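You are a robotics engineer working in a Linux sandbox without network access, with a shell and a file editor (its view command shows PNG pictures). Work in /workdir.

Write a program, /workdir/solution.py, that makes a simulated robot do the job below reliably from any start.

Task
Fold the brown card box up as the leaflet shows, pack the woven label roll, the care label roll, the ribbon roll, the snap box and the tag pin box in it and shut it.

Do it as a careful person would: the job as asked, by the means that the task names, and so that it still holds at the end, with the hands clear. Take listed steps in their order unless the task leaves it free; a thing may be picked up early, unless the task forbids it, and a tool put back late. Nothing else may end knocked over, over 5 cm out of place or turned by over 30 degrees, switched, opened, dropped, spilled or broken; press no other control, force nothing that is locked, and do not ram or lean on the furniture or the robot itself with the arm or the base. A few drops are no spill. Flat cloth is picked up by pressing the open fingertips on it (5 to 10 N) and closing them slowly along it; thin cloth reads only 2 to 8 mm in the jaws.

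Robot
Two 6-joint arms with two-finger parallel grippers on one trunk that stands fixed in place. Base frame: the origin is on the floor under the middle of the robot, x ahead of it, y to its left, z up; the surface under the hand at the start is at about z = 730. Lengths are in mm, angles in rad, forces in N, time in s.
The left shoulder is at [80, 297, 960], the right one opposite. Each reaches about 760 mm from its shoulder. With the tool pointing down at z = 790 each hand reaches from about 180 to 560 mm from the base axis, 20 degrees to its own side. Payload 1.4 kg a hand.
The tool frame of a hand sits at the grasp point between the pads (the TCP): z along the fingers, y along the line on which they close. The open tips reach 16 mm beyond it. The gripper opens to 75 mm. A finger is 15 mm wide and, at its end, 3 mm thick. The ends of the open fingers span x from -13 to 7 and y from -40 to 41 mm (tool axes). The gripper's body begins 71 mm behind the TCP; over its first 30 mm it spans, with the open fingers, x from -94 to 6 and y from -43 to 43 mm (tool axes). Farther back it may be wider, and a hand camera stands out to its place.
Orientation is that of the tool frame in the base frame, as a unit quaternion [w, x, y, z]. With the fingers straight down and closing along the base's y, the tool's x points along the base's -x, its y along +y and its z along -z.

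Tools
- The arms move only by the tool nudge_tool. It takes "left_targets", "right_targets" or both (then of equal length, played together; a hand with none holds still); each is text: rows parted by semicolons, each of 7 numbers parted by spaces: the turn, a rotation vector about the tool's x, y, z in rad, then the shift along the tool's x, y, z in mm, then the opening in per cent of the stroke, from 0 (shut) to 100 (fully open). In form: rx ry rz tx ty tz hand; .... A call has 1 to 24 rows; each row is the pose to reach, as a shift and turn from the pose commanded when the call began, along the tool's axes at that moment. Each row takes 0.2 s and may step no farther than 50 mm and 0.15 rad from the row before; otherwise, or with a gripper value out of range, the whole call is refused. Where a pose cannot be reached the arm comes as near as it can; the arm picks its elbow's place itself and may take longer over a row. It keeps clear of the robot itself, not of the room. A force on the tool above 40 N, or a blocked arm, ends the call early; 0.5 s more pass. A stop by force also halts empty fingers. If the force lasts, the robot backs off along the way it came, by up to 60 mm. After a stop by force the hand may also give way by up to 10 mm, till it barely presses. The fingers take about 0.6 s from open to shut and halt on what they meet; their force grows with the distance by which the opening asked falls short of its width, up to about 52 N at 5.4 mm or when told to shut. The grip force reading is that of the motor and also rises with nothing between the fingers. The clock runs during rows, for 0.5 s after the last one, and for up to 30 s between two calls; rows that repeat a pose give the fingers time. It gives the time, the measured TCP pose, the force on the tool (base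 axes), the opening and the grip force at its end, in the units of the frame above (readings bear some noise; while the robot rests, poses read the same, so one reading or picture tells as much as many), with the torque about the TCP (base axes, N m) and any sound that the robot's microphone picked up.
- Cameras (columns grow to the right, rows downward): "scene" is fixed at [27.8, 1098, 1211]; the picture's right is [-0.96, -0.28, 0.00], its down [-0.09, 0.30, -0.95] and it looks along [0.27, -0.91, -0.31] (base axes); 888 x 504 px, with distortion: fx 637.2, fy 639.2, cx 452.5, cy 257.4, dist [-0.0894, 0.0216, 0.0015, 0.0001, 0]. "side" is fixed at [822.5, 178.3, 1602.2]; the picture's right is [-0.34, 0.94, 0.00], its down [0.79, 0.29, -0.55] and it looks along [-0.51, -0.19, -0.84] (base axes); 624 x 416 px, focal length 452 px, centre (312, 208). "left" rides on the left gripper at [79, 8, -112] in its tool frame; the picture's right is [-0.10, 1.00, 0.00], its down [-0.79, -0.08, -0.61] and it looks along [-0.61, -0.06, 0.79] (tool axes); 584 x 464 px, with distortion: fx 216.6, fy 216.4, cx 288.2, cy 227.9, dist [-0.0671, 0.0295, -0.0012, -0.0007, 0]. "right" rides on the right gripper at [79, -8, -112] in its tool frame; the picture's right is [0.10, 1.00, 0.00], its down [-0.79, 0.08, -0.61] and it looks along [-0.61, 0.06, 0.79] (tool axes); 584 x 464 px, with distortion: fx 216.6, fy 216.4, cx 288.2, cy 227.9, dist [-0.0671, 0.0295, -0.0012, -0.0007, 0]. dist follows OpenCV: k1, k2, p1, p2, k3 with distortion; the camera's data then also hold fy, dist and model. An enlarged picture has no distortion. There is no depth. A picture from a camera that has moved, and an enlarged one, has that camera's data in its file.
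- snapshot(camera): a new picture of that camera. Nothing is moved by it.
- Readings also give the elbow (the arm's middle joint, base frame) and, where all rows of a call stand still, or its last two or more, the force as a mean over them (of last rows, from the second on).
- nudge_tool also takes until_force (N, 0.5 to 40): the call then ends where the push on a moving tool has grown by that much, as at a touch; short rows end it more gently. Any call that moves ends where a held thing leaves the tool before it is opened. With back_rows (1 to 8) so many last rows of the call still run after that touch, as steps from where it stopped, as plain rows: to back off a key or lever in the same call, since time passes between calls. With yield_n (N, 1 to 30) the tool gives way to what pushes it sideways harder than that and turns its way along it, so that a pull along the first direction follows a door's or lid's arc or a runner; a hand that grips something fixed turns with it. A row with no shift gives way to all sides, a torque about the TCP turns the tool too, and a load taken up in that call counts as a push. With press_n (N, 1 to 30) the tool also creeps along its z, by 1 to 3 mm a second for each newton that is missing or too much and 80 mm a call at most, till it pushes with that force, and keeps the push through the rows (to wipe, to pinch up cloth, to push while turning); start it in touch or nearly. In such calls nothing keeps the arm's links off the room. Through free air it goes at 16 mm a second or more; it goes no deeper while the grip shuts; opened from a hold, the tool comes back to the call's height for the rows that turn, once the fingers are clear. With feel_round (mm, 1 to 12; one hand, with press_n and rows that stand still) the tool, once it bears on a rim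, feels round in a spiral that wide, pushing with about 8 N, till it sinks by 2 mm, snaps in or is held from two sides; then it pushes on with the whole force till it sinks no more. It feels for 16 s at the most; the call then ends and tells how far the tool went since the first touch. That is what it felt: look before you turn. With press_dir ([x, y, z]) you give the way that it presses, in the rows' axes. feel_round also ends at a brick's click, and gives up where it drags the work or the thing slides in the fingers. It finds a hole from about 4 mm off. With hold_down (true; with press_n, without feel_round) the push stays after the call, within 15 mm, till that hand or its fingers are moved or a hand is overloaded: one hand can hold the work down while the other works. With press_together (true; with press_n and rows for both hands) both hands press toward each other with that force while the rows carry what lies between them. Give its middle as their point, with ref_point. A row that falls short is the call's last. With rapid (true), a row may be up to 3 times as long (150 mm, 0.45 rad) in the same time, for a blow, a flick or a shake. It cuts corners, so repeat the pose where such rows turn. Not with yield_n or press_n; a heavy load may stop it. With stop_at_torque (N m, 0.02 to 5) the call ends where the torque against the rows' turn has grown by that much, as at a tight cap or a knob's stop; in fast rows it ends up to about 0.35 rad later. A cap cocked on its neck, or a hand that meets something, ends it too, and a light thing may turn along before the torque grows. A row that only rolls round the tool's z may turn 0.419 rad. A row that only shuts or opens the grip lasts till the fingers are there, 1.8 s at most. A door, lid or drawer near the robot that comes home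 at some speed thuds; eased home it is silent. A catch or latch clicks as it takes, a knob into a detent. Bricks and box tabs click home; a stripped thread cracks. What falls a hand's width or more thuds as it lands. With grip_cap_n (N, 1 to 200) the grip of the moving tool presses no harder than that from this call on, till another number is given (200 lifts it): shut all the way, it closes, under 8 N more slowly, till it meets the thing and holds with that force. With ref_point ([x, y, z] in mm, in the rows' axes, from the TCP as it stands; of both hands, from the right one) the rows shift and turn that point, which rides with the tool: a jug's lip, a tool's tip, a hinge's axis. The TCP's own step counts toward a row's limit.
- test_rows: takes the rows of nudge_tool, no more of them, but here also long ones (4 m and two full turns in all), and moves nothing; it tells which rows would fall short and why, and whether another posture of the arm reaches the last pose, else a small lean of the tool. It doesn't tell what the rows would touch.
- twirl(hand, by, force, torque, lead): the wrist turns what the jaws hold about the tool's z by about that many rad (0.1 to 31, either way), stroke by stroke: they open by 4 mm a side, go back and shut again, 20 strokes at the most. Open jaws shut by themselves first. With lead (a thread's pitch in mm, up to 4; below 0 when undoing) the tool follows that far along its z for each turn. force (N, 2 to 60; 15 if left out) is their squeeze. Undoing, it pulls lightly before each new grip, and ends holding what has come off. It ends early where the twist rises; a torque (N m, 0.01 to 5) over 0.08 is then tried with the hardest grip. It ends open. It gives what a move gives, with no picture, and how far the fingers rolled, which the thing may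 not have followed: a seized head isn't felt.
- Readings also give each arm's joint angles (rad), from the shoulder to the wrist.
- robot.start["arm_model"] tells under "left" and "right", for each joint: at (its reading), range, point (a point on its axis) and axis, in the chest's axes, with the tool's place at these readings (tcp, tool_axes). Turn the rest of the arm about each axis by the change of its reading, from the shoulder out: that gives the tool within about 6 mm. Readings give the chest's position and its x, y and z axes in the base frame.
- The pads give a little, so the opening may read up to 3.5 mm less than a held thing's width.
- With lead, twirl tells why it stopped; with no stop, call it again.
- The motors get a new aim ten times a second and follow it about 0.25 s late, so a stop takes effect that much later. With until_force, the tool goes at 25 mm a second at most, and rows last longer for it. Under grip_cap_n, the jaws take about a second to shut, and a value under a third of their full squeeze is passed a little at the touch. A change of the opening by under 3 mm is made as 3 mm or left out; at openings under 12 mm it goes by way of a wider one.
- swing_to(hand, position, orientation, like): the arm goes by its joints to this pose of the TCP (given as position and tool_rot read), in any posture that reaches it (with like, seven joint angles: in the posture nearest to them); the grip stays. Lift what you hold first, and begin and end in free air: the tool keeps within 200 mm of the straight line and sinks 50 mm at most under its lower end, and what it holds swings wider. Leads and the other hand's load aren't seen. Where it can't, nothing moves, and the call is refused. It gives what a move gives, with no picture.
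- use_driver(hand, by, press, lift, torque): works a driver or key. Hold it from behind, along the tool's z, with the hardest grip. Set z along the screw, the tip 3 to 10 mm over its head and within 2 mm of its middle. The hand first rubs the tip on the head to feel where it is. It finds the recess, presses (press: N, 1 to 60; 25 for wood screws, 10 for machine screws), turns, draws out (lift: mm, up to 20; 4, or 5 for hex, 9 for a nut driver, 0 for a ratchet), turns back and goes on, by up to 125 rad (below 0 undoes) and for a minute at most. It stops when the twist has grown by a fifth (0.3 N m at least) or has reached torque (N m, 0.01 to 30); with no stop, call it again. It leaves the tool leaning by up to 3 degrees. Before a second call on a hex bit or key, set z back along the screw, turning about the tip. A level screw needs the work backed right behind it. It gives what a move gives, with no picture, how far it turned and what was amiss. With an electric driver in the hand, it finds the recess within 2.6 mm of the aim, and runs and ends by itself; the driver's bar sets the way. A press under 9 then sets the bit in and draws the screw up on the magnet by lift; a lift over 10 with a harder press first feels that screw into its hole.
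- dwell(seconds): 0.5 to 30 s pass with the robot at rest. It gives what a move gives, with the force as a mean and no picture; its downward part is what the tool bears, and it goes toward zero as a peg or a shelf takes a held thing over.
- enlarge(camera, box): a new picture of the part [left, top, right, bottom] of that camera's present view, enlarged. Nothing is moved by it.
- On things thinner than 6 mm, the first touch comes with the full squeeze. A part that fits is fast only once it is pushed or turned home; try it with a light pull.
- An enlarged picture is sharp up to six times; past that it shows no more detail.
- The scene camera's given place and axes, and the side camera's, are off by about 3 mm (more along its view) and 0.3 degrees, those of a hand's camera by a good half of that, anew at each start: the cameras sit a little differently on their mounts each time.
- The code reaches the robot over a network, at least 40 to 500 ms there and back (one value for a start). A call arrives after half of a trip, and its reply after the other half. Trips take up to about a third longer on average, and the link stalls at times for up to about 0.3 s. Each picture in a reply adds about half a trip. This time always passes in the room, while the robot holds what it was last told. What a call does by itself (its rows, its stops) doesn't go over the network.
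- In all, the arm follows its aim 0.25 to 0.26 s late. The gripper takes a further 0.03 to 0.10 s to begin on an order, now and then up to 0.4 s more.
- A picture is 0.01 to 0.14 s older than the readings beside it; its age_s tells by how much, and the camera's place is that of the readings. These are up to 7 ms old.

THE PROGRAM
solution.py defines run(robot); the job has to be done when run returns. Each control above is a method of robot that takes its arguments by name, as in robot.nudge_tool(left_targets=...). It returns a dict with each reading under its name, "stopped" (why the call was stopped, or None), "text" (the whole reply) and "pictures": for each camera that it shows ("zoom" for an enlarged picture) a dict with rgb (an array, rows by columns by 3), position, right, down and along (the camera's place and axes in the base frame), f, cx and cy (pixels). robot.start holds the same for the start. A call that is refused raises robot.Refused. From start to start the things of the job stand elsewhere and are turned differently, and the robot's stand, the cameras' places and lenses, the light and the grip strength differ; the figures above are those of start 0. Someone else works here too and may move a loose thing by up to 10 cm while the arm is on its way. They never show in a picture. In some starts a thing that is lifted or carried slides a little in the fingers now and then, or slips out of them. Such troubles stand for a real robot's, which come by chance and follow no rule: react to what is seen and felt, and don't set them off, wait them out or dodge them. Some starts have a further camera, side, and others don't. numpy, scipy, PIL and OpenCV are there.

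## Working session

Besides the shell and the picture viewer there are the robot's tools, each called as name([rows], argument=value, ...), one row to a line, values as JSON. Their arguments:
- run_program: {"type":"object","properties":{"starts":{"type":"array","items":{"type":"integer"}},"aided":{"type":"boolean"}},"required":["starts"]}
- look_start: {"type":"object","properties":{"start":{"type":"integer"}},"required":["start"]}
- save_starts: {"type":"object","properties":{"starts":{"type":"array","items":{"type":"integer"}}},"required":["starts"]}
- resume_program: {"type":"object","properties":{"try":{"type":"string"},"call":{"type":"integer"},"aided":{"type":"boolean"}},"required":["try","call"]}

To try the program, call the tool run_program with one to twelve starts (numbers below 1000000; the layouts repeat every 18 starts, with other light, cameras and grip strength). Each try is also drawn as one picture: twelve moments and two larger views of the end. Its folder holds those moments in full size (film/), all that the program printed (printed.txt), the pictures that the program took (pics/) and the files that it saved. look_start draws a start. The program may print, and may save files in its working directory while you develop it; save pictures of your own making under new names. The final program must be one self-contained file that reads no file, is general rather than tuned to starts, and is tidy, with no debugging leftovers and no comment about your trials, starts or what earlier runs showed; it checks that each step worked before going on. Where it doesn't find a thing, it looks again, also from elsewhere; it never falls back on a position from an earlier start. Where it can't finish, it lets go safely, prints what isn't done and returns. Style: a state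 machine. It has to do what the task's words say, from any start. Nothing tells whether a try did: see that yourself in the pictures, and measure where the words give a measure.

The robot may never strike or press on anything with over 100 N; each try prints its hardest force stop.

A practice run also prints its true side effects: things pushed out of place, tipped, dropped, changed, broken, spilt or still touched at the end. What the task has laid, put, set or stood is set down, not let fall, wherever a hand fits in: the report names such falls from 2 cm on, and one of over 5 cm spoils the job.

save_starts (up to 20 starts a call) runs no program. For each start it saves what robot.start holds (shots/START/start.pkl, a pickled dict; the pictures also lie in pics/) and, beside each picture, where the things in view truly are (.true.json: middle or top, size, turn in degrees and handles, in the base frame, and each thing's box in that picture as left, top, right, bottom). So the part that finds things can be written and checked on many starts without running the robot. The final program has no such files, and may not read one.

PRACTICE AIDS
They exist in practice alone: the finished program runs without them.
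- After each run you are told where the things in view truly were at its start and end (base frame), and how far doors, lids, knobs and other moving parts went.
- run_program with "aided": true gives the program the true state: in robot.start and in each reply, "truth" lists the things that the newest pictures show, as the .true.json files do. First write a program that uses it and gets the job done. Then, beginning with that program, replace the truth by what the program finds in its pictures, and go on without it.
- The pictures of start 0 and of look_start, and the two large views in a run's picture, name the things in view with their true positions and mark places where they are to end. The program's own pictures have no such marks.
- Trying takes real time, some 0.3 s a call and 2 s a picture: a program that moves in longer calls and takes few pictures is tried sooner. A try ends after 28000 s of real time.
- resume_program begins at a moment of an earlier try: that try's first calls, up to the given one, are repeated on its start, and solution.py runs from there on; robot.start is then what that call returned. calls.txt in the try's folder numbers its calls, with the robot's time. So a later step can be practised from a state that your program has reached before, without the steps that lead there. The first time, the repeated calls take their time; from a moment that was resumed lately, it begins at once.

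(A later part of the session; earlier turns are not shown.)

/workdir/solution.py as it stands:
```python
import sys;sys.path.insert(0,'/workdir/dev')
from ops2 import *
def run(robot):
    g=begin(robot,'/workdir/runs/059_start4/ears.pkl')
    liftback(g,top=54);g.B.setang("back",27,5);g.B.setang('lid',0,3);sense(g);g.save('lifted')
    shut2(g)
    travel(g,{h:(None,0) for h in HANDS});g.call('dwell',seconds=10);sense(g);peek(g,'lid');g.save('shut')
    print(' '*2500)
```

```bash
    return Step(crease@axes_frame(grip.roll*normal,-unit([c,grip.lean,s]),centre),width)
def slide_box(cell,goal):
    """Slide and turn the box towards a pose, with one fingertip pressed on each of its ends."""
    belief=cell.belief;flat=belief.angle('front')<4
    fronts=product((-55,0,55),(-140,) if flat else(-20,15));backs=product((-45,0,45),(165,200))
    ends=[(list(fronts),9 if flat else 6),(list(backs),9 if flat else 12)]
    def way(choice,start,end,n):
        spot,hand,out,side,force=choice;poses=np.linspace(start,end,n)
        return[pressing(leaning(hand,apply(box_frame(pose),[*spot,HALF_CARD]),out,MIRROR[hand]*side),force) for pose in poses]
    def key_steps(choice):
        steps=way(choice,start,end,2);return steps+[steps[0].up(60)]
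    start=belief.part('box');change=np.r_[goal[:2]-start[:2],wrap(goal[2]-start[2])];obstacles=belief.standing()
    for part in(1,0.6,0.3):
        end=start+part*change;options=[[],[]]
        for found,(spots,force) in zip(options,ends):
            spots=[spot for spot in spots if min(apply(box_frame(pose),[*spot,0])[0] for pose in(start,end))>cell.near_edge+10]
            for hand in HANDS:
                choices=[c for c in product(spots,[hand],(0,0.25,0.5),(0,0.25),[force]) if cell.rate(hand,key_steps(c)[::2],obstacles)[0]>3]
                found+=cell.options(choices,key_steps,lambda c:abs(c[0][0])/10+(10*c[2]+5*c[3])-abs(c[0][1])/10,(),[hand])
            found.sort(key=lambda option:-option.value)
        if all(found and found[0].slack>5 for found in options): break
    choices={option.hand:option.choice for option in cell.team(*options)[:2]}
    cell.travel({hand:key_steps(choice)[-1] for hand,choice in choices.items()});cell.look(*HANDS)
    start=belief.part('box');n=int(max(np.hypot(*(end-start)[:2])/14,abs(end-start)[2]/0.06))+3
    ways={hand:way(choice,start,end,n) for hand,choice in choices.items()};drag={}
    cell.move_both({hand:[steps[0].up(10),steps[0].slack(),steps[0]] for hand,steps in ways.items()},hold=1)
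    for hand,steps in ways.items():
        run=tip_of(steps[-1].pose)-tip_of(steps[0].pose);drag[hand]=0.42*choices[hand][-1]*run/max(np.linalg.norm(run),25)
    cell.move_both({hand:[step.adding(drag[hand]) for step in steps[1:]] for hand,steps in ways.items()},150,hold=1)
    for _ in range(3):
        lags={hand:(tip_of(ways[hand][-1].pose)-tip_of(cell.pose(hand)))[:2] for hand in HANDS}
        if max(map(np.linalg.norm,lags.values()))<9: break
        for hand in HANDS:
            give=compliance(hand,cell.joints(hand),tip_of(cell.pose(hand)))[:2,:2]
            drag[hand][:2]+=0.8*np.linalg.solve(give,lags[hand])
            drag[hand]*=min(1,0.7*choices[hand][-1]/np.linalg.norm(drag[hand]))
        cell.move_both({hand:[ways[hand][-1].adding(drag[hand])] for hand in HANDS},hold=1)
    release={}
    for hand in HANDS:
        pose=raised(cell.pose(hand),ways[hand][-1].pose[2,3]-cell.pose(hand)[2,3]);press=pressing(pose,choices[hand][-1])
        cell.wanted[hand]=cell.wanted[hand]._replace(q=belief.motor_angles(hand,pose))
        release[hand]=[press,press,press.slack(),press.up(10),press.up(65)]
    cell.move_both(release);belief.expect('box',end,[7,7,0.05])
def prise(cell,name):
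    """Break a flat panel's crease: one finger stands on its parent, the other lifts the panel's edge."""
    belief=cell.belief;crease=belief.crease(name);depth,_,stations=LEAVES[name]
    inset=min(26,68-depth);pinch=14.5 if name in SIDES else 16 if name in WINGS else 20;pivot=11
    def stand(grip,tilt,width,jaws,press=0,share=0,z=HALF_CARD):
        step=finger(crease,grip,-inset,z,(-min(4,pinch/4) if press and not jaws else 0,-press),width,np.tan(np.radians(tilt)))
        point=apply(crease,[share*width-inset,grip.station+6*np.sign(grip.lean),0])
        return step._replace(width=jaws,point=point)
    def key_steps(grip): return[stand(grip,-2,OPEN,OPEN,PRESS,0.2),stand(grip,12,62,62,PRESS),stand(grip,-2,OPEN,OPEN,z=55)]
    plan=cell.best(cell.options(grips(stations),key_steps,lambda grip:grip_cost(grip)+120*grip.lean**2,cell.obstacles()))
    hand,grip=plan.hand,plan.choice;level=-2.3
    cell.approach(hand,stand(grip,level,OPEN,OPEN),height=55);crease=belief.crease(name)
    cell.move(hand,[stand(grip,level,OPEN,OPEN,z=10)],hold=1)
    cell.move(hand,[stand(grip,level,OPEN,OPEN),stand(grip,level,OPEN,OPEN,6,0.4)],40,hold=1)
    cell.move(hand,[stand(grip,level,OPEN,OPEN,PRESS,0.4)],40,hold=1)
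    cell.move(hand,[stand(grip,level,inset+depth,0,PRESS,0.25)],40,hold=4,grip_cap_n=pinch)
    caught=cell.opening(hand);inset=float(np.clip(caught-depth,15,38))
    rock=[stand(grip,tilt,caught-tilt/4,0,PRESS) for tilt in np.linspace(level,pivot,5)[1:]]
    cell.move(hand,rock,60,0.3,hold=3);held=cell.opening(hand)>depth
    opened=rock[-1]._replace(width=OPEN)
    away=[opened,opened._replace(force=opened.force/2),stand(grip,pivot,OPEN,OPEN,5),stand(grip,pivot,OPEN,OPEN,z=10),stand(grip,0,OPEN,OPEN,z=60)]
    cell.move(hand,away,90,0.4);belief.expect(name,8*held,5)
    return held
def bend(cell,name,final):
    """Push a prised panel over to an angle, or flat on its parent, while the other hand holds the box."""
    belief=cell.belief;crease=belief.crease(name);depth,moment,stations=LEAVES[name]
    reach=depth-11;first=max(10,belief.angle(name));width=OPEN if first<40 else 50;flatten=final>150
    def at(grip,x,z,force=None): return finger(crease,grip,x,z,force,width,-0.12,outer=True)
    def arc(grip,angle):
        m=moment*(1 if first<25 else np.clip((angle-first+15)/(0.67*first+25),0.1,1));c,s=cos_sin(angle)
        if angle<90:
            push=m*np.interp(angle,[10,50,78,90],[1.25/depth,0.95/depth,0.8/depth,0.8/reach])
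            return at(grip,depth*c+HALF_CARD*s,min(depth*s-9,reach),(-push,0.3*m/depth*c))
        push=m/reach*np.interp(angle,[90,120,150],[0.82,0.7,0.3])
        return at(grip,reach*c+HALF_CARD*s,reach*s-HALF_CARD*c,(-push,m/reach*c))
    def angle_at(point):
        x,_,z=apply(inverse(crease),point)
        return np.degrees(np.arccos(min(1,(x-1.2)/depth)) if x>1.2 else np.arctan2(max(z,1),x)+HALF_CARD/reach)
    def flat(grip): return at(grip,-reach,5,(0,-21))
    def key_steps(grip):
        return[at(grip,outside,low,(-7,0)),arc(grip,100),at(grip,10,85),flat(grip) if flatten else arc(grip,final+25)]
    c,s=cos_sin(first);outside,low=max(0,depth*c)+9,np.clip(depth*s-12,0,reach)
    moving=[NAMES[i] for i in CARRIED[name]];obstacles=cell.obstacles(skip=moving)
    choices=grips(stations)
    workers=cell.options(choices,key_steps,grip_cost,obstacles)
    if name=='flap': spots=list(product((-55,-30,0,30,55),(130,150,170)))
    else: spots=[apply(inverse(belief.box())@crease,[-x,y,0])[:2] for x in(95,135) for y in(-48,48)]
    helpers=cell.holders(spots,obstacles,0.7*moment/depth*crease[:3,0],cost_of=lambda spot:(170-spot[1])/2*(name=='flap'))
    worker,helper,_=cell.team(workers,helpers);hand,grip=worker.hand,worker.choice
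    hold_down=cell.approach(hand,at(grip,outside,low),pressing(helper.choice[0]));crease=belief.crease(name)
    cell.descend(hand,[at(grip,outside,low+8),at(grip,outside,low,(0,-float(low==0)))],hold_down)
    if first<25:
        start=[at(grip,outside-9,low,(-1.25*moment/depth,0))]+[arc(grip,angle) for angle in(15,20,25,30)]
        cell.braced(hand,start,hold_down,speed=30)
    target=min(final,145);angle=swing(cell,hand,hold_down,crease,lambda angle:arc(grip,angle),angle_at,max(first,25),target)
    away=[at(grip,0,depth+8 if angle>110 else reach),at(grip,30,depth+5),at(grip,30,85)]
    if flatten and angle>target-15:
        cell.braced(hand,[arc(grip,152),flat(grip)],hold_down,speed=30,hold=5);angle=168
        away=[at(grip,-reach,6),at(grip,-0.6*reach,reach)]+away
    cell.braced(hand,away,hold_down);cell.let_go(OTHER[hand])
    belief.expect(name,max(first,sprung_back(angle)),6)
def sprung_back(angle): return 0.6*(angle-10)
def swing(cell,hand,hold_down,crease,arc,angle_at,angle,final):
    """Swing a panel along an arc, pushing the harder the more it lags. Returns the angle that it reached."""
    extra=np.zeros(2);goal=angle
    def directions(angle):
        c,s=cos_sin(max(angle,75));return crease[:3,:3]@np.array([[-s,c],[0,0],[c,s]])
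    for _ in range(int((final-angle)/20)+7):
        previous,goal=goal,min(final,max(angle+20,goal-5))
        way=np.linspace(max(min(previous,goal),angle),goal,4)[1:]
        cell.braced(hand,[arc(a).adding(directions(a)@extra) for a in way],hold_down,speed=60)
        step=arc(goal);point=cell.reached(hand,step);angle=angle_at(point)
        if angle>final-7: break
        axes=directions((angle+goal)/2);give=axes.T@compliance(hand,cell.joints(hand),point)@axes
        change=np.linalg.solve(give,axes.T@(step.point-point))*[1,0.5*(angle>35)]
        extra=np.clip(extra+change,[-6,-2.5],[6,2.5])
    return angle
"# Points on the shut fingers, from the middle of their tips."
SHUT_FINGERS=np.array([(6-t*(12+0.85*d),y*(1.5+0.14*d),-d) for d in range(0,57,8) for t in(0,0.25,0.5,0.75,1) for y in(1,-1)])
def fold_ear(cell,name,final):
    """Sweep an ear of a standing side inwards with shut fingers."""
    belief=cell.belief;crease=belief.crease(name);depth=58 if 'front' in name else 52;reach=depth-11
    sx,sy=(1 if 'right' in name else -1),(-1 if 'front' in name else 1)
    upright=belief.crease(name,{PANELS[name].parent:90});first=belief.angle(name)
    def contact(choice,angle,crease):
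        """Rotation and tip of the hand, the ear's normal, how the push would tip the side, and its lever."""
        R=rot_z(choice[1]*np.radians(angle)*sx*sy)@choice[0];c,s=cos_sin(angle)
        outward,normal=crease[:3,:3]@[c,0,s],crease[:3,:3]@[-s,0,c];up=np.sign(crease[2,1])*crease[:3,1]
        points=SHUT_FINGERS@R.T;lever,lead,height=reach+points@outward,points@normal,11+points@up
        touching=(lever<depth+2)&(height<46-np.maximum(0,lever-depth+20)/2)
        front=lead[touching].max();touching&=lead>front-0.7
        tip=crease[:3,3]+reach*outward-12*up-normal*(front+HALF_CARD);tip[2]=max(tip[2],TABLE+11)
        return R,tip,normal,c*(height/np.maximum(lever,5))[touching].max(),lever[touching].min()
    def at(choice,angle,force=0,gap=0):
        R,tip,normal=contact(choice,angle,crease)[:3];tip=tip-gap*normal
        return Step(frame(R,tip-16*R[:,2]),0,force*normal,tip)
    def key_steps(choice):
        start=at(choice,first,gap=9).slack();return[start,at(choice,70).slack(),at(choice,final,2.5),start.up(60)]
    obstacles=cell.obstacles(skip=[name]);workers=[]
    for hand in HANDS:
        choices=[]
        for out,side,roll,follow in product((-0.15,0,0.2,0.4,0.6,0.8),(-0.4,-0.2,0,0.2,0.4),0.45*np.arange(-4,5),(0,0.4)):
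            choice=(leaning(hand,apply(crease,[25,0,25]),out,side,roll)[:3,:3],follow)
            tipping=max(contact(choice,angle,upright)[3] for angle in(10,30,50))
            lever=tipping<0.8 and min(contact(choice,angle,crease)[4] for angle in(80,110,final))
            if lever>20: choices.append((*choice,4*abs(out)+6*abs(side)+25*tipping+0.3*(reach-lever)))
        workers+=cell.options(choices,key_steps,lambda choice:choice[2],obstacles,[hand])
    spots=[(-40*sx,-35*sy),(0,-35*sy),(-40*sx,0)]
    if sy<0 or belief.angle('front')<5: spots+=[(x*sx,150 if sy<0 else -95) for x in(0,-50)]
    worker,helper,_=cell.team(sorted(workers,key=lambda option:-option.value),cell.holders(spots,cell.obstacles()))
    hand,choice=worker.hand,worker.choice
    hold_down=cell.approach(hand,at(choice,first,gap=9),pressing(helper.choice[0]));crease=belief.crease(name)
    cell.descend(hand,[at(choice,first,gap=9)],hold_down)
    stages=[[at(choice,angle,1.8) for angle in angles] for angles in(np.linspace(first,100,12),np.linspace(110,final,4))]
    cell.follow(hand,stages,tolerance=7,most=5,tries=2,speed=50);cell.stay(hand,2)
    cell.move(hand,[at(choice,115,1),at(choice,85),at(choice,55),at(choice,55).up(60)]);cell.let_go(OTHER[hand])
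    belief.expect(name,sprung_back(final+5),6);belief.loosen(PANELS[name].parent,4)
def set_panel(cell,name,to,leave):
    """Take a standing panel by its faces, tilt it to one angle and leave it at another."""
    belief=cell.belief;crease=belief.crease(name);first=np.clip(belief.angle(name),75,100);depth=LEAVES[name].depth-19
    def key_steps(grip):
        start=astride(crease,grip,first,depth,34);return[start,astride(crease,grip,to,depth,3),start.up(55)]
    choices=grips(LEAVES[name].stations,(-0.5,-0.25,0,0.25,0.5))
    plan=cell.best(cell.options(choices,key_steps,lambda grip:30*grip.lean**2+abs(grip.station)/10,cell.obstacles(skip=[name])))
    hand,grip=plan.hand,plan.choice
    cell.approach(hand,astride(crease,grip,first,depth,34),height=55);crease=belief.crease(name)
    def at(angle,width,down=0): return astride(crease,grip,angle,depth,width).adding(-down*UP)
    cell.move(hand,[at(first,34)],hold=1)
    cell.move(hand,[at(first,0)]*4+[at(to,0,2)]*3,150,grip_cap_n=20)
    cell.move(hand,[at(leave,0,1)]*2+[at(leave,30)]*3+[at(leave,30).up(60)],100)
    belief.expect(name,leave-2,3);belief.loosen('box',[6,6,0.03])
def plan_front(cell,key_steps,rows,counter):
    crease=cell.belief.crease('front');obstacles=cell.obstacles(skip=FRONT_WALL)
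    workers=cell.options(grips((-15,0,15)),key_steps,grip_cost,obstacles)
    worker,helper,_=cell.team(workers,cell.holders(product((-35,0,35),rows),obstacles,counter*crease[:3,0]))
    return worker.hand,worker.choice,pressing(helper.choice[0])
def lift_front(cell,fully):
    """Push on the edge of the flat front wall: a little way to break its creases, or fully upright."""
    belief=cell.belief;crease=belief.crease('front');span,lift,shove=95.5,4.1,10.5
    def at(grip,x,z,force=None): return finger(crease,grip,x,z,force,60,-0.12,outer=True)
    def chord(grip,angle,push):
        c,s=cos_sin(angle);return at(grip,(span-1)*c,(span-1)*s-HALF_CARD,(-push,(lift*min(1,angle/17)-push*s)/c))
    def arc(grip,angle):
        c,s=cos_sin(angle);return at(grip,(span-1)*c+2*s,0.9*(span-1)*s-4,(-lift*(1.7-0.6*s),0.3*lift*c))
    def key_steps(grip): return[at(grip,span,0,(-7,0)),arc(grip,90) if fully else chord(grip,25,shove),at(grip,span+8,60)]
    hand,grip,hold_down=plan_front(cell,key_steps,(30,45),4)
    hold_down=cell.approach(hand,at(grip,span+9,0),hold_down);crease=belief.crease('front')
    cell.descend(hand,[at(grip,span+9,8),at(grip,span+9,0,(0,-2))],hold_down)
    cell.braced(hand,[at(grip,span,0,(-5,-2))],hold_down,0.8,30,hold=1)
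    if fully:
        cell.move(hand,[arc(grip,angle) for angle in range(6,61,3)],60)
        cell.follow(hand,[[arc(grip,angle) for angle in angles] for angles in((68,76,84),(88,92))],5,14);cell.stay(hand,5)
        cell.move(hand,[arc(grip,75),at(grip,55,72),at(grip,85,70),at(grip,85,125)],100)
    else:
        way=[chord(grip,angle,shove) for angle in[*np.linspace(2,25,13)]+[25]*5]
        cell.move(hand,[at(grip,span,0,(-shove,-1))]*3+way+[chord(grip,25,8)],60)
        cell.move(hand,[chord(grip,17,6),chord(grip,8,3),at(grip,span+12,8),at(grip,span+14,60)])
    cell.let_go(OTHER[hand])
    for name in FRONT_WALL: belief.expect(name,48 if fully and name=='front' else 1,5 if fully else 2)
    for name in SIDES+EARS[:2]: belief.loosen(name,3*fully)
def front_point(angles,depth,offset=0):
    """A point (x, z) at some depth on the inner wall, and that wall's normal."""
    c,s=cos_sin(np.cumsum(angles));normal=np.array([-s[2],c[2]])
    return np.array([45,6.7,depth])@np.c_[c,s]-offset*normal,normal
def roll_front(cell):
    """Roll the inner wall over the ears, pinch it to the front wall and push its tabs home.

    Returns whether they clicked.
    """
    belief=cell.belief;crease=belief.crease('front');front,top,inner=(belief.angle(name) for name in FRONT_WALL)
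    def at(grip,x,z,force=None,width=50,tilt=0): return finger(crease,grip,x,z,force,width,-tilt)
    def on(grip,angles,force,width=50):
        (x,z),normal=front_point(angles,32,2);push=normal if sum(angles)<180 else unit(normal+[0,-1])
        tilt=np.interp(sum(angles),[60,100,130,175,220],[0,0.25,0.25,0,-0.08])
        return at(grip,x+2*max(0,-normal[0]),z,force*push,width,tilt)
    outside=max(front_point((front,top,inner),47,2)[0][0],45*cos_sin(front)[0])+12
    low=front_point((front,top,inner),30)[0][1];bent=max(top+10,15)
    def key_steps(grip):
        return[at(grip,outside,low),on(grip,(91,max(bent,30),8),9.5),on(grip,(91,90,40),14,36),at(grip,outside,low+45)]
    hand,grip,hold_down=plan_front(cell,key_steps,(20,38),3)
    hold_down=cell.approach(hand,at(grip,outside,low),hold_down,45);crease=belief.crease('front')
    cell.descend(hand,[at(grip,outside,low)],hold_down,3*crease[:3,0])
    start,end=np.array([front,top,inner]),np.array([91,bent,inner+6])
    cell.move(hand,[on(grip,start+t*(end-start),4.8*min(1,0.3+t)) for t in np.linspace(0,1,9)],60)
    cell.move(hand,[on(grip,(91,angle,inner+8),8) for angle in np.linspace(bent,90,7)],40)
    cell.move(hand,[on(grip,(91,92,max(30,inner)),8,42)],30,hold=1,grip_cap_n=25)
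    cell.clicks=0
    for width in(32,26,22,18,15,12,9,6):
        cell.move(hand,[at(grip,2.5-width,np.interp(width,[9,18,32],[14,17,24]),(0,-7),width,-0.08)],30,hold=2)
    for push,squeeze in((15,15),(15,11),(18,9),(20,8)):
        if cell.clicks<2: cell.move(hand,[at(grip,-7,14,(0,-push),9,-0.08)._replace(width=6)],hold=3,grip_cap_n=squeeze)
    cell.move(hand,[at(grip,-7,14,None,9,-0.08)._replace(width=6)],hold=1)
    cell.move(hand,[at(grip,-18,14,None,30)]*4+[at(grip,-18,75,None,30)])
    latched=cell.clicks>0
    if latched:
        seat=pressing(at(grip,-3.3,47,None,0).pose,20)
        cell.move(hand,[seat.up(28)],hold=2);cell.move(hand,[seat.up(2),seat.slack()],60,hold=1)
        cell.move(hand,[seat._replace(force=seat.force*part) for part in(0.25,0.5,0.75,1)],hold=3);cell.let_go(hand)
        for name,angle in zip(FRONT_WALL+SIDES+EARS[:2],(89.4,86,93,89.8,89.8,89.6,89.6)): belief.expect(name,angle,0.7)
    else:
        for name,angle in zip(FRONT_WALL,(50,52,55)): belief.expect(name,angle,8)
    cell.let_go(OTHER[hand])
    return latched
def lift_back(cell):
    """Lift the lid by a wing, so that the back wall's crease takes a set."""
    belief=cell.belief;highest=54
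    def at(choice,angle,width=0):
        name,tilt,roll=choice;lid=min(0.55*angle,4);axes=belief.crease('back')[:3,:3]
        centre=apply(belief.crease(name,{'back':angle,'lid':lid}),[0,0,24])
        c,s=cos_sin(tilt+0.36*(angle+lid));pose=axes_frame(roll*axes[:,1],axes@[s,0,-c],centre)
        c,s=cos_sin(angle+lid-15)
        return Step(pose,width,4.2*min(1,angle/12)*axes@[-s,0,c],centre)
    def key_steps(choice): return[at(choice,0,30),at(choice,highest,30),at(choice,0,30).up(50)]
    workers=[]
    for name in WINGS:
        later=belief.standing({'back':highest,'lid':8},[name])
        found=cell.options(product([name],(-15,0,10),(1,-1)),key_steps,lambda choice:abs(choice[1])/5,cell.obstacles(skip=[name]))
        workers+=[option for option in found if cell.rate(option.hand,key_steps(option.choice)[1:2],later)[0]>0]
    helpers=cell.holders(product((-55,-30,0,30,55),(-25,5)),cell.obstacles())
    worker,helper,_=cell.team(sorted(workers,key=lambda option:-option.value),helpers);hand,choice=worker.hand,worker.choice
    hold_down=cell.approach(hand,at(choice,0,34),pressing(helper.choice[0]),55)
    cell.descend(hand,[at(choice,0,34)],hold_down);cell.move(hand,[at(choice,0)],hold=3,grip_cap_n=18)
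    cell.move(hand,[at(choice,angle) for angle in np.linspace(4,highest,15)],hold=2)
    rest=at(choice,sprung_back(highest),34).slack()
    cell.move(hand,[at(choice,0.75*highest),rest._replace(width=0),rest,rest,rest,rest.back(45)]);cell.let_go(OTHER[hand])
    belief.expect('back',27,6);belief.expect('lid',0,3);belief.expect(choice[0],90,3)
def lid_point(back,lid,depth,offset=HALF_CARD):
    """A point (x, z) at some depth on the lid's outside in the back crease's frame, and the lid's normal."""
    c,s=cos_sin(back+lid);normal=np.array([-s,c])
    return 45.1*np.array(cos_sin(back))+depth*np.array([c,s])-offset*normal,normal
class Lid:
    """The steps with which one hand pushes the lid over and the other one tucks in its flap."""
    def __init__(self,cell):
        self.cell=cell;self.back,self.lid,self.flap=(cell.belief.angle(name) for name in('back','lid','flap'))
        self.bowed=self.lid+0.7*(15+0.67*self.lid)*(self.lid<25)
    def push(self,grip,back,lid,moment,gap=0,more=(0,0)):
        """On the lid's outside; past upright the jaws open, so that the rear finger backs the back wall."""
        crease=self.cell.belief.crease('back')
        if back+lid<75:
            (x,z),normal=lid_point(back,lid,123);force=moment/123*unit(normal*[1,0.5])*(1+0.8*normal[1])
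            return finger(crease,grip,x+gap-1,z-27,force,0,-0.35)
        over=np.clip((back+lid-100)/27,0,1);depth=100-30*over;(x,z),normal=lid_point(back,lid,depth)
        force=moment/depth*(normal-[0,0.45*abs(normal[0])*over])*[1-0.4*over,1]+more
        return finger(crease,grip,x+gap+3,z,force,OPEN*over,-0.35-0.23*over)
    def rise(self,grip):
        angles=np.linspace(self.back,90,int((90-self.back)/4)+2);shares=np.minimum(1,(angles-self.back+6)/(0.67*self.back+15))
        return[self.push(grip,back,self.lid+share*(self.bowed-self.lid),300*share) for back,share in zip(angles,shares)]
    def tuck(self,grip,lid,flap,gap=0,load=1):
        c,s=cos_sin(90+lid+flap);normal=np.array([-s,c])
        x,z=lid_point(90,lid,123,0)[0]+27*np.array([c,s])-(HALF_CARD+gap)*normal
        force=max(0,220/27*(flap-self.flap+15)/(0.67*self.flap+25)-1)*load*(gap==0)
        return finger(self.cell.belief.crease('back'),grip,x-3,max(z,49),force*normal,0,0.45)
    def hold_down(self,grip,force=20):
        """On top of the front wall, leaning away from the lid."""
        return finger(self.cell.belief.crease('back'),grip,-129.5,46.5,(0,-force),0,0.55)
    def take_up(self,shutting):
        """Plan both hands, hover, look and come down. Returns the pushing hand and both grips."""
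        cell=self.cell;counter=5*cell.belief.crease('back')[:3,0]
        def pushes(grip):
            steps=[self.push(grip,self.back,self.lid,0,12),self.push(grip,90,self.bowed,300)]
            return[self.push(grip,90,88,370,0,(0,-12)),self.push(grip,90,37,370)]*shutting+steps
        def holds(grip):
            steps=[self.tuck(grip,66,self.flap,14),self.tuck(grip,66,106),self.tuck(grip,75,104)]
            return[self.hold_down(grip).adding(counter)]+steps*shutting
        leans=(-0.3,0,0.3);swept=[cell.obstacles({'back':91,'lid':lid},FRONT_WALL) for lid in((30,50) if shutting else(15,))]
        workers=cell.options(grips((-60,-30,0,30,60),leans),pushes,grip_cost,cell.obstacles(skip=COVER),alone=int(shutting))
        worker,helper,_=cell.team(workers,cell.options(grips((-40,-20,0,20,40),leans),holds,grip_cost,np.vstack(swept)))
        hand,grip,hold=worker.hand,worker.choice,helper.choice
        cell.travel({hand:self.push(grip,self.back,self.lid,0,25).up(70),OTHER[hand]:self.hold_down(hold).up(55)});cell.look(*HANDS)
        cell.descend(hand,[self.push(grip,self.back,self.lid,0,gap) for gap in(20,4)],self.hold_down(hold))
        cell.braced(hand,self.rise(grip),self.hold_down(hold),1.8)
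        return hand,grip,hold
    def raise_back(self):
        """Stand the back wall up. It leans out again until the lid holds it."""
        cell=self.cell;hand,grip,hold=self.take_up(False);cell.stay(hand,5)
        clear=self.push(grip,44,8,0,22)
        cell.braced(hand,[self.push(grip,70,8,150),self.push(grip,50,6,0),clear,clear.up(70)],self.hold_down(hold),1.8,100)
        cell.let_go(OTHER[hand]);cell.belief.expect('back',46,4);cell.belief.expect('lid',1,3)
    def shut(self):
        """Push the lid over, bend its flap in behind the front wall, and press it home."""
        cell=self.cell;belief=cell.belief;hand,grip,hold=self.take_up(True);helper=OTHER[hand]
        for first,last,share,press in((self.bowed,30,1.2,20),(max(34,self.bowed),50,1,15)):
            if first<last:
                way=[self.push(grip,90,lid,345) for lid in np.linspace(first,last,6)]
                cell.braced(hand,way,self.hold_down(hold,press),share,60)
        cell.move(helper,[self.hold_down(hold,2),self.hold_down(hold).up(8),self.tuck(hold,66,self.flap,30)])
        cell.move(hand,[self.push(grip,90,lid,350) for lid in(54,58,62,66)],60)
        belief.expect('back',90.5,1);belief.expect('lid',66,5)
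        cell.settle_on([cell.snapshot(helper)],0.2)
        cell.move(helper,[self.tuck(hold,66,self.flap,gap) for gap in(14,3)],60)
        stages=[([66]*4,np.linspace(self.flap,88,4),0,1),([66]*3,(94,100,106),0,1),((69,72,75),(105,104,104),3,1),((78,81,84),(102,100,100),7,1),((86,88),(95,92),10,0.3)]
        for lids,flaps,down,load in stages:
            tucks=[self.tuck(hold,lid,flap,0,load) for lid,flap in zip(lids,flaps)]
            counters=[(-0.8*tuck.force@belief.crease('back')[:3,0],-down) for tuck in tucks]
            pushes=[self.push(grip,90,lid,300,0,counter) for lid,counter in zip(lids,counters)]
            cell.move_both({helper:tucks,hand:pushes},60,hold=1)
        away=[self.tuck(hold,75,90,15),self.tuck(hold,75,90,40).up(40)]
        cell.move_both({helper:away,hand:[self.push(grip,90,91,370,0,(0,-13))]},70,hold=4)
        free=Step(frame(p=4*belief.crease('back')[:3,0])@cell.aim(hand))
        cell.move(hand,[free,free.back(20),free.back(90)],50)
        for name,angle in(('back',88),('lid',92),('flap',87)): belief.expect(name,angle,2)
E
python3 build.py && python3 -c "
import sys;sys.path.insert(0,'dev');import prog"
```

```text
2147 lines; long: [924, 1049]
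```

```bash
cd /workdir; ls; ls src dev; wc -l src/*.py; cat build.py
```

```text
build.py
dev
mont.py
pics
runs
shots
solution.py
src
start0
v
dev:
__pycache__
caps_fit.py
core.py
dry.py
fric_fit.py
kin.py
layouts.py
log.sh
ops.py
ops2.py
plan.py
prog.py
scan.py
selfcoll_fit.py
t_items.py
top.py
vis.py
xp.py

src:
1_base.py
2_pictures.py
3_finding.py
4_rig.py
5_cell.py
6_folding.py
  197 src/1_base.py
  199 src/2_pictures.py
   58 src/3_finding.py
  121 src/4_rig.py
  185 src/5_cell.py
  367 src/6_folding.py
 1127 total
"""python3 build.py [dev key=value ...]: join src/*.py into solution.py (tidy; with dev, hooks are appended)."""
import ast,glob,re,sys,io,tokenize,textwrap
W=110
class Fix(ast._Unparser):
    def visit_BinOp(s,n):
        if isinstance(n.op,ast.Pow) and isinstance(n.right,ast.Constant):
            with s.require_parens(ast._Precedence.POWER,n):
                s.set_precedence(ast._Precedence.POWER.next(),n.left);s.traverse(n.left);s.write('**');s.traverse(n.right)
        else: super().visit_BinOp(n)
    def visit_Return(s,n):
        s.fill('return')
        if n.value:
            s.write(' ')
            if isinstance(n.value,ast.Tuple) and len(n.value.elts)>1: s.items_view(s.traverse,n.value.elts)
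            else: s.traverse(n.value)
    def visit_Assign(s,n):
        if isinstance(n.value,ast.Tuple) and isinstance(n.targets[0],ast.Tuple):
            s.fill();s.items_view(s.traverse,n.targets[0].elts);s.write(' = ');s.items_view(s.traverse,n.value.elts)
        else: super().visit_Assign(n)
    def visit_Call(s,n):
        if len(n.args)==1 and not n.keywords and isinstance(n.args[0],ast.GeneratorExp):
            s.set_precedence(ast._Precedence.ATOM,n.func);s.traverse(n.func);s.traverse(n.args[0])
        else: super().visit_Call(n)
def toks(t):
    d=0;out=[]
    try:
        for k in tokenize.generate_tokens(io.StringIO(t).readline):
            if k.type==tokenize.OP and k.string in ')]}': d-=1
            out.append((k,d))
            if k.type==tokenize.OP and k.string in '([{': d+=1
    except tokenize.TokenError: pass
    return out
def pieces(t):
    T=toks(t);top=[k for k,d in T if d==0]
    if any(k.string=='for' for k in top):
        f=[k.start[1] for k in top if k.string=='for'][0];c=[k.start[1] for k in top if k.string in('for','if') and k.start[1]>=f];kind='for'
    elif any(k.string==',' and k.type==tokenize.OP for k in top): c=[k.end[1] for k in top if k.string==',' and k.type==tokenize.OP];kind=','
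    else:
        kind='op';c=[]
        for ops in(('if','else'),('or',),('and',),('+','-'),('&','|'),('*','@','/')):
            c=[k.start[1] for k in top if k.string in ops and t[k.start[1]-1:k.start[1]]==' ' and t[k.end[1]:k.end[1]+1]==' ']
            if c: break
    return [t[a:b].strip() for a,b in zip([0]+c,c+[len(t)]) if t[a:b].strip()],kind
def inner(t,ind):
    if len(ind+t)<=W: return [ind+t]
    P,kind=pieces(t)
    if len(P)==1: return wrapline(t,ind,True)
    if kind==',' and max(map(len,P))<24: 
        out=[ind+P[0]]
        for p in P[1:]:
            if len(out[-1])+1+len(p)<=W: out[-1]+=' '+p
            else: out.append(ind+p)
        return out
    if kind==',' and not P[-1].endswith(',') and not P[-1].startswith('*'): P[-1]+=','
    return [l for p in P for l in([ind+p] if len(ind+p)<=W else inner(p,ind) if len(pieces(p.rstrip(','))[0])>1 and kind!=',' else wrapline(p,ind,True))]
def wrapline(t,ind,nested=False):
    if len(ind+t)<=W: return [ind+t]
    T=toks(t);pairs=[];a=None
    for k,d in T:
        if d==0 and k.type==tokenize.OP and k.string in '([{': a=k.end[1]
        if d==0 and k.type==tokenize.OP and k.string in ')]}': pairs.append((a,k.start[1]))
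    good=[p for p in pairs if len(ind)+p[0]<=W and len(ind)+len(t)-p[1]<=W and p[1]-p[0]>len(t)*.45]
    m=None if nested else re.match(r'(return |(?:el)?if |while |[\w.,\[\] ]+? [-+*&|]?= )(.*?)(:?)$',t)
    if not good and m: return [ind+m[1]+'(']+inner(m[2],ind+'    ')+[ind+')'+m[3]]
    good=good or [p for p in pairs if p[1]>p[0]]
    if not good: return [ind+t]
    a,b=max(good,key=lambda p:p[1]-p[0]);return [ind+t[:a]]+inner(t[a:b],ind+'    ')+[ind+t[b:]]
def tidy(src):
    out=[];doc=False;prev=''
    for line in Fix().visit(ast.parse(src)).split('\n'):
        t=line.strip();ind=line[:len(line)-len(line.lstrip())];q=t.count('"""')
        if doc or q: out.append(line);doc^=q==1;prev=t if not doc else prev;continue
        if not t: continue
        m=re.match(r'''['"]([§#]) (.*)['"]$''',t);head=t.startswith(('def ','class ','@'))
        top=[l for l in out if l and not l.startswith((' ',')',']','}','#'))]
        last=out[-1] if out else ''
        if m and m[1]=='§': out+=['','','# '+'-'*(W-2),'# '+m[2],'# '+'-'*(W-2)];continue
        if last.startswith('# -'): out+=['','']if head else ['']
        elif last.strip().startswith(('@','#')): pass
        elif not ind and(head or top and top[-1].startswith(('def ','class '))): out+=['','']
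        elif head and not last.endswith(':'): out.append('')
        elif head and last.strip().startswith('class'): pass
        elif ind and closed(out,ind): out.append('')
        elif not ind and(m or t.startswith('import ') and(last.endswith('"""') or t=='import cv2') or last.startswith('from scipy') and not t.startswith('from')): out.append('')
        out+=[ind+'# '+l for l in textwrap.wrap(m[2],W-2-len(ind))] if m else wrapline(t,ind)
    return '\n'.join(out)+'\n'
def closed(out,ind):
    """a nested def has just ended"""
    if len(out[-1])-len(out[-1].lstrip())<=len(ind) and not out[-1].strip().startswith((')',']','}')): return False
    for l in out[::-1]:
        if l.strip() and len(l)-len(l.lstrip())<=len(ind) and not l.strip().startswith((')',']','}')): return l.startswith(ind+'def ')
def source(): return ''.join(open(f).read() for f in sorted(glob.glob('/workdir/src/*.py')))
if __name__=='__main__':
    src=source();t=tidy(src)
    strip=lambda s:re.sub(r"Expr\(value=Constant\(value=['\"][§#] .*?['\"]\)\), ",'',ast.dump(ast.parse(s)))
    assert strip(src)==strip(t),'format changed the code'
    open('/workdir/dev/prog.py','w').write(t)
    if 'dev' in sys.argv: t+='\nOPT=%r\n'%dict(a.split('=',1) for a in sys.argv[2:])+open('/workdir/dev/tail.py').read()
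    if len(sys.argv)>1: open('/workdir/solution.py','w').write(t)
    print(t.count('\n'),'lines; long:',[i+1 for i,l in enumerate(tidy(src).split('\n')) if len(l)>W])
```

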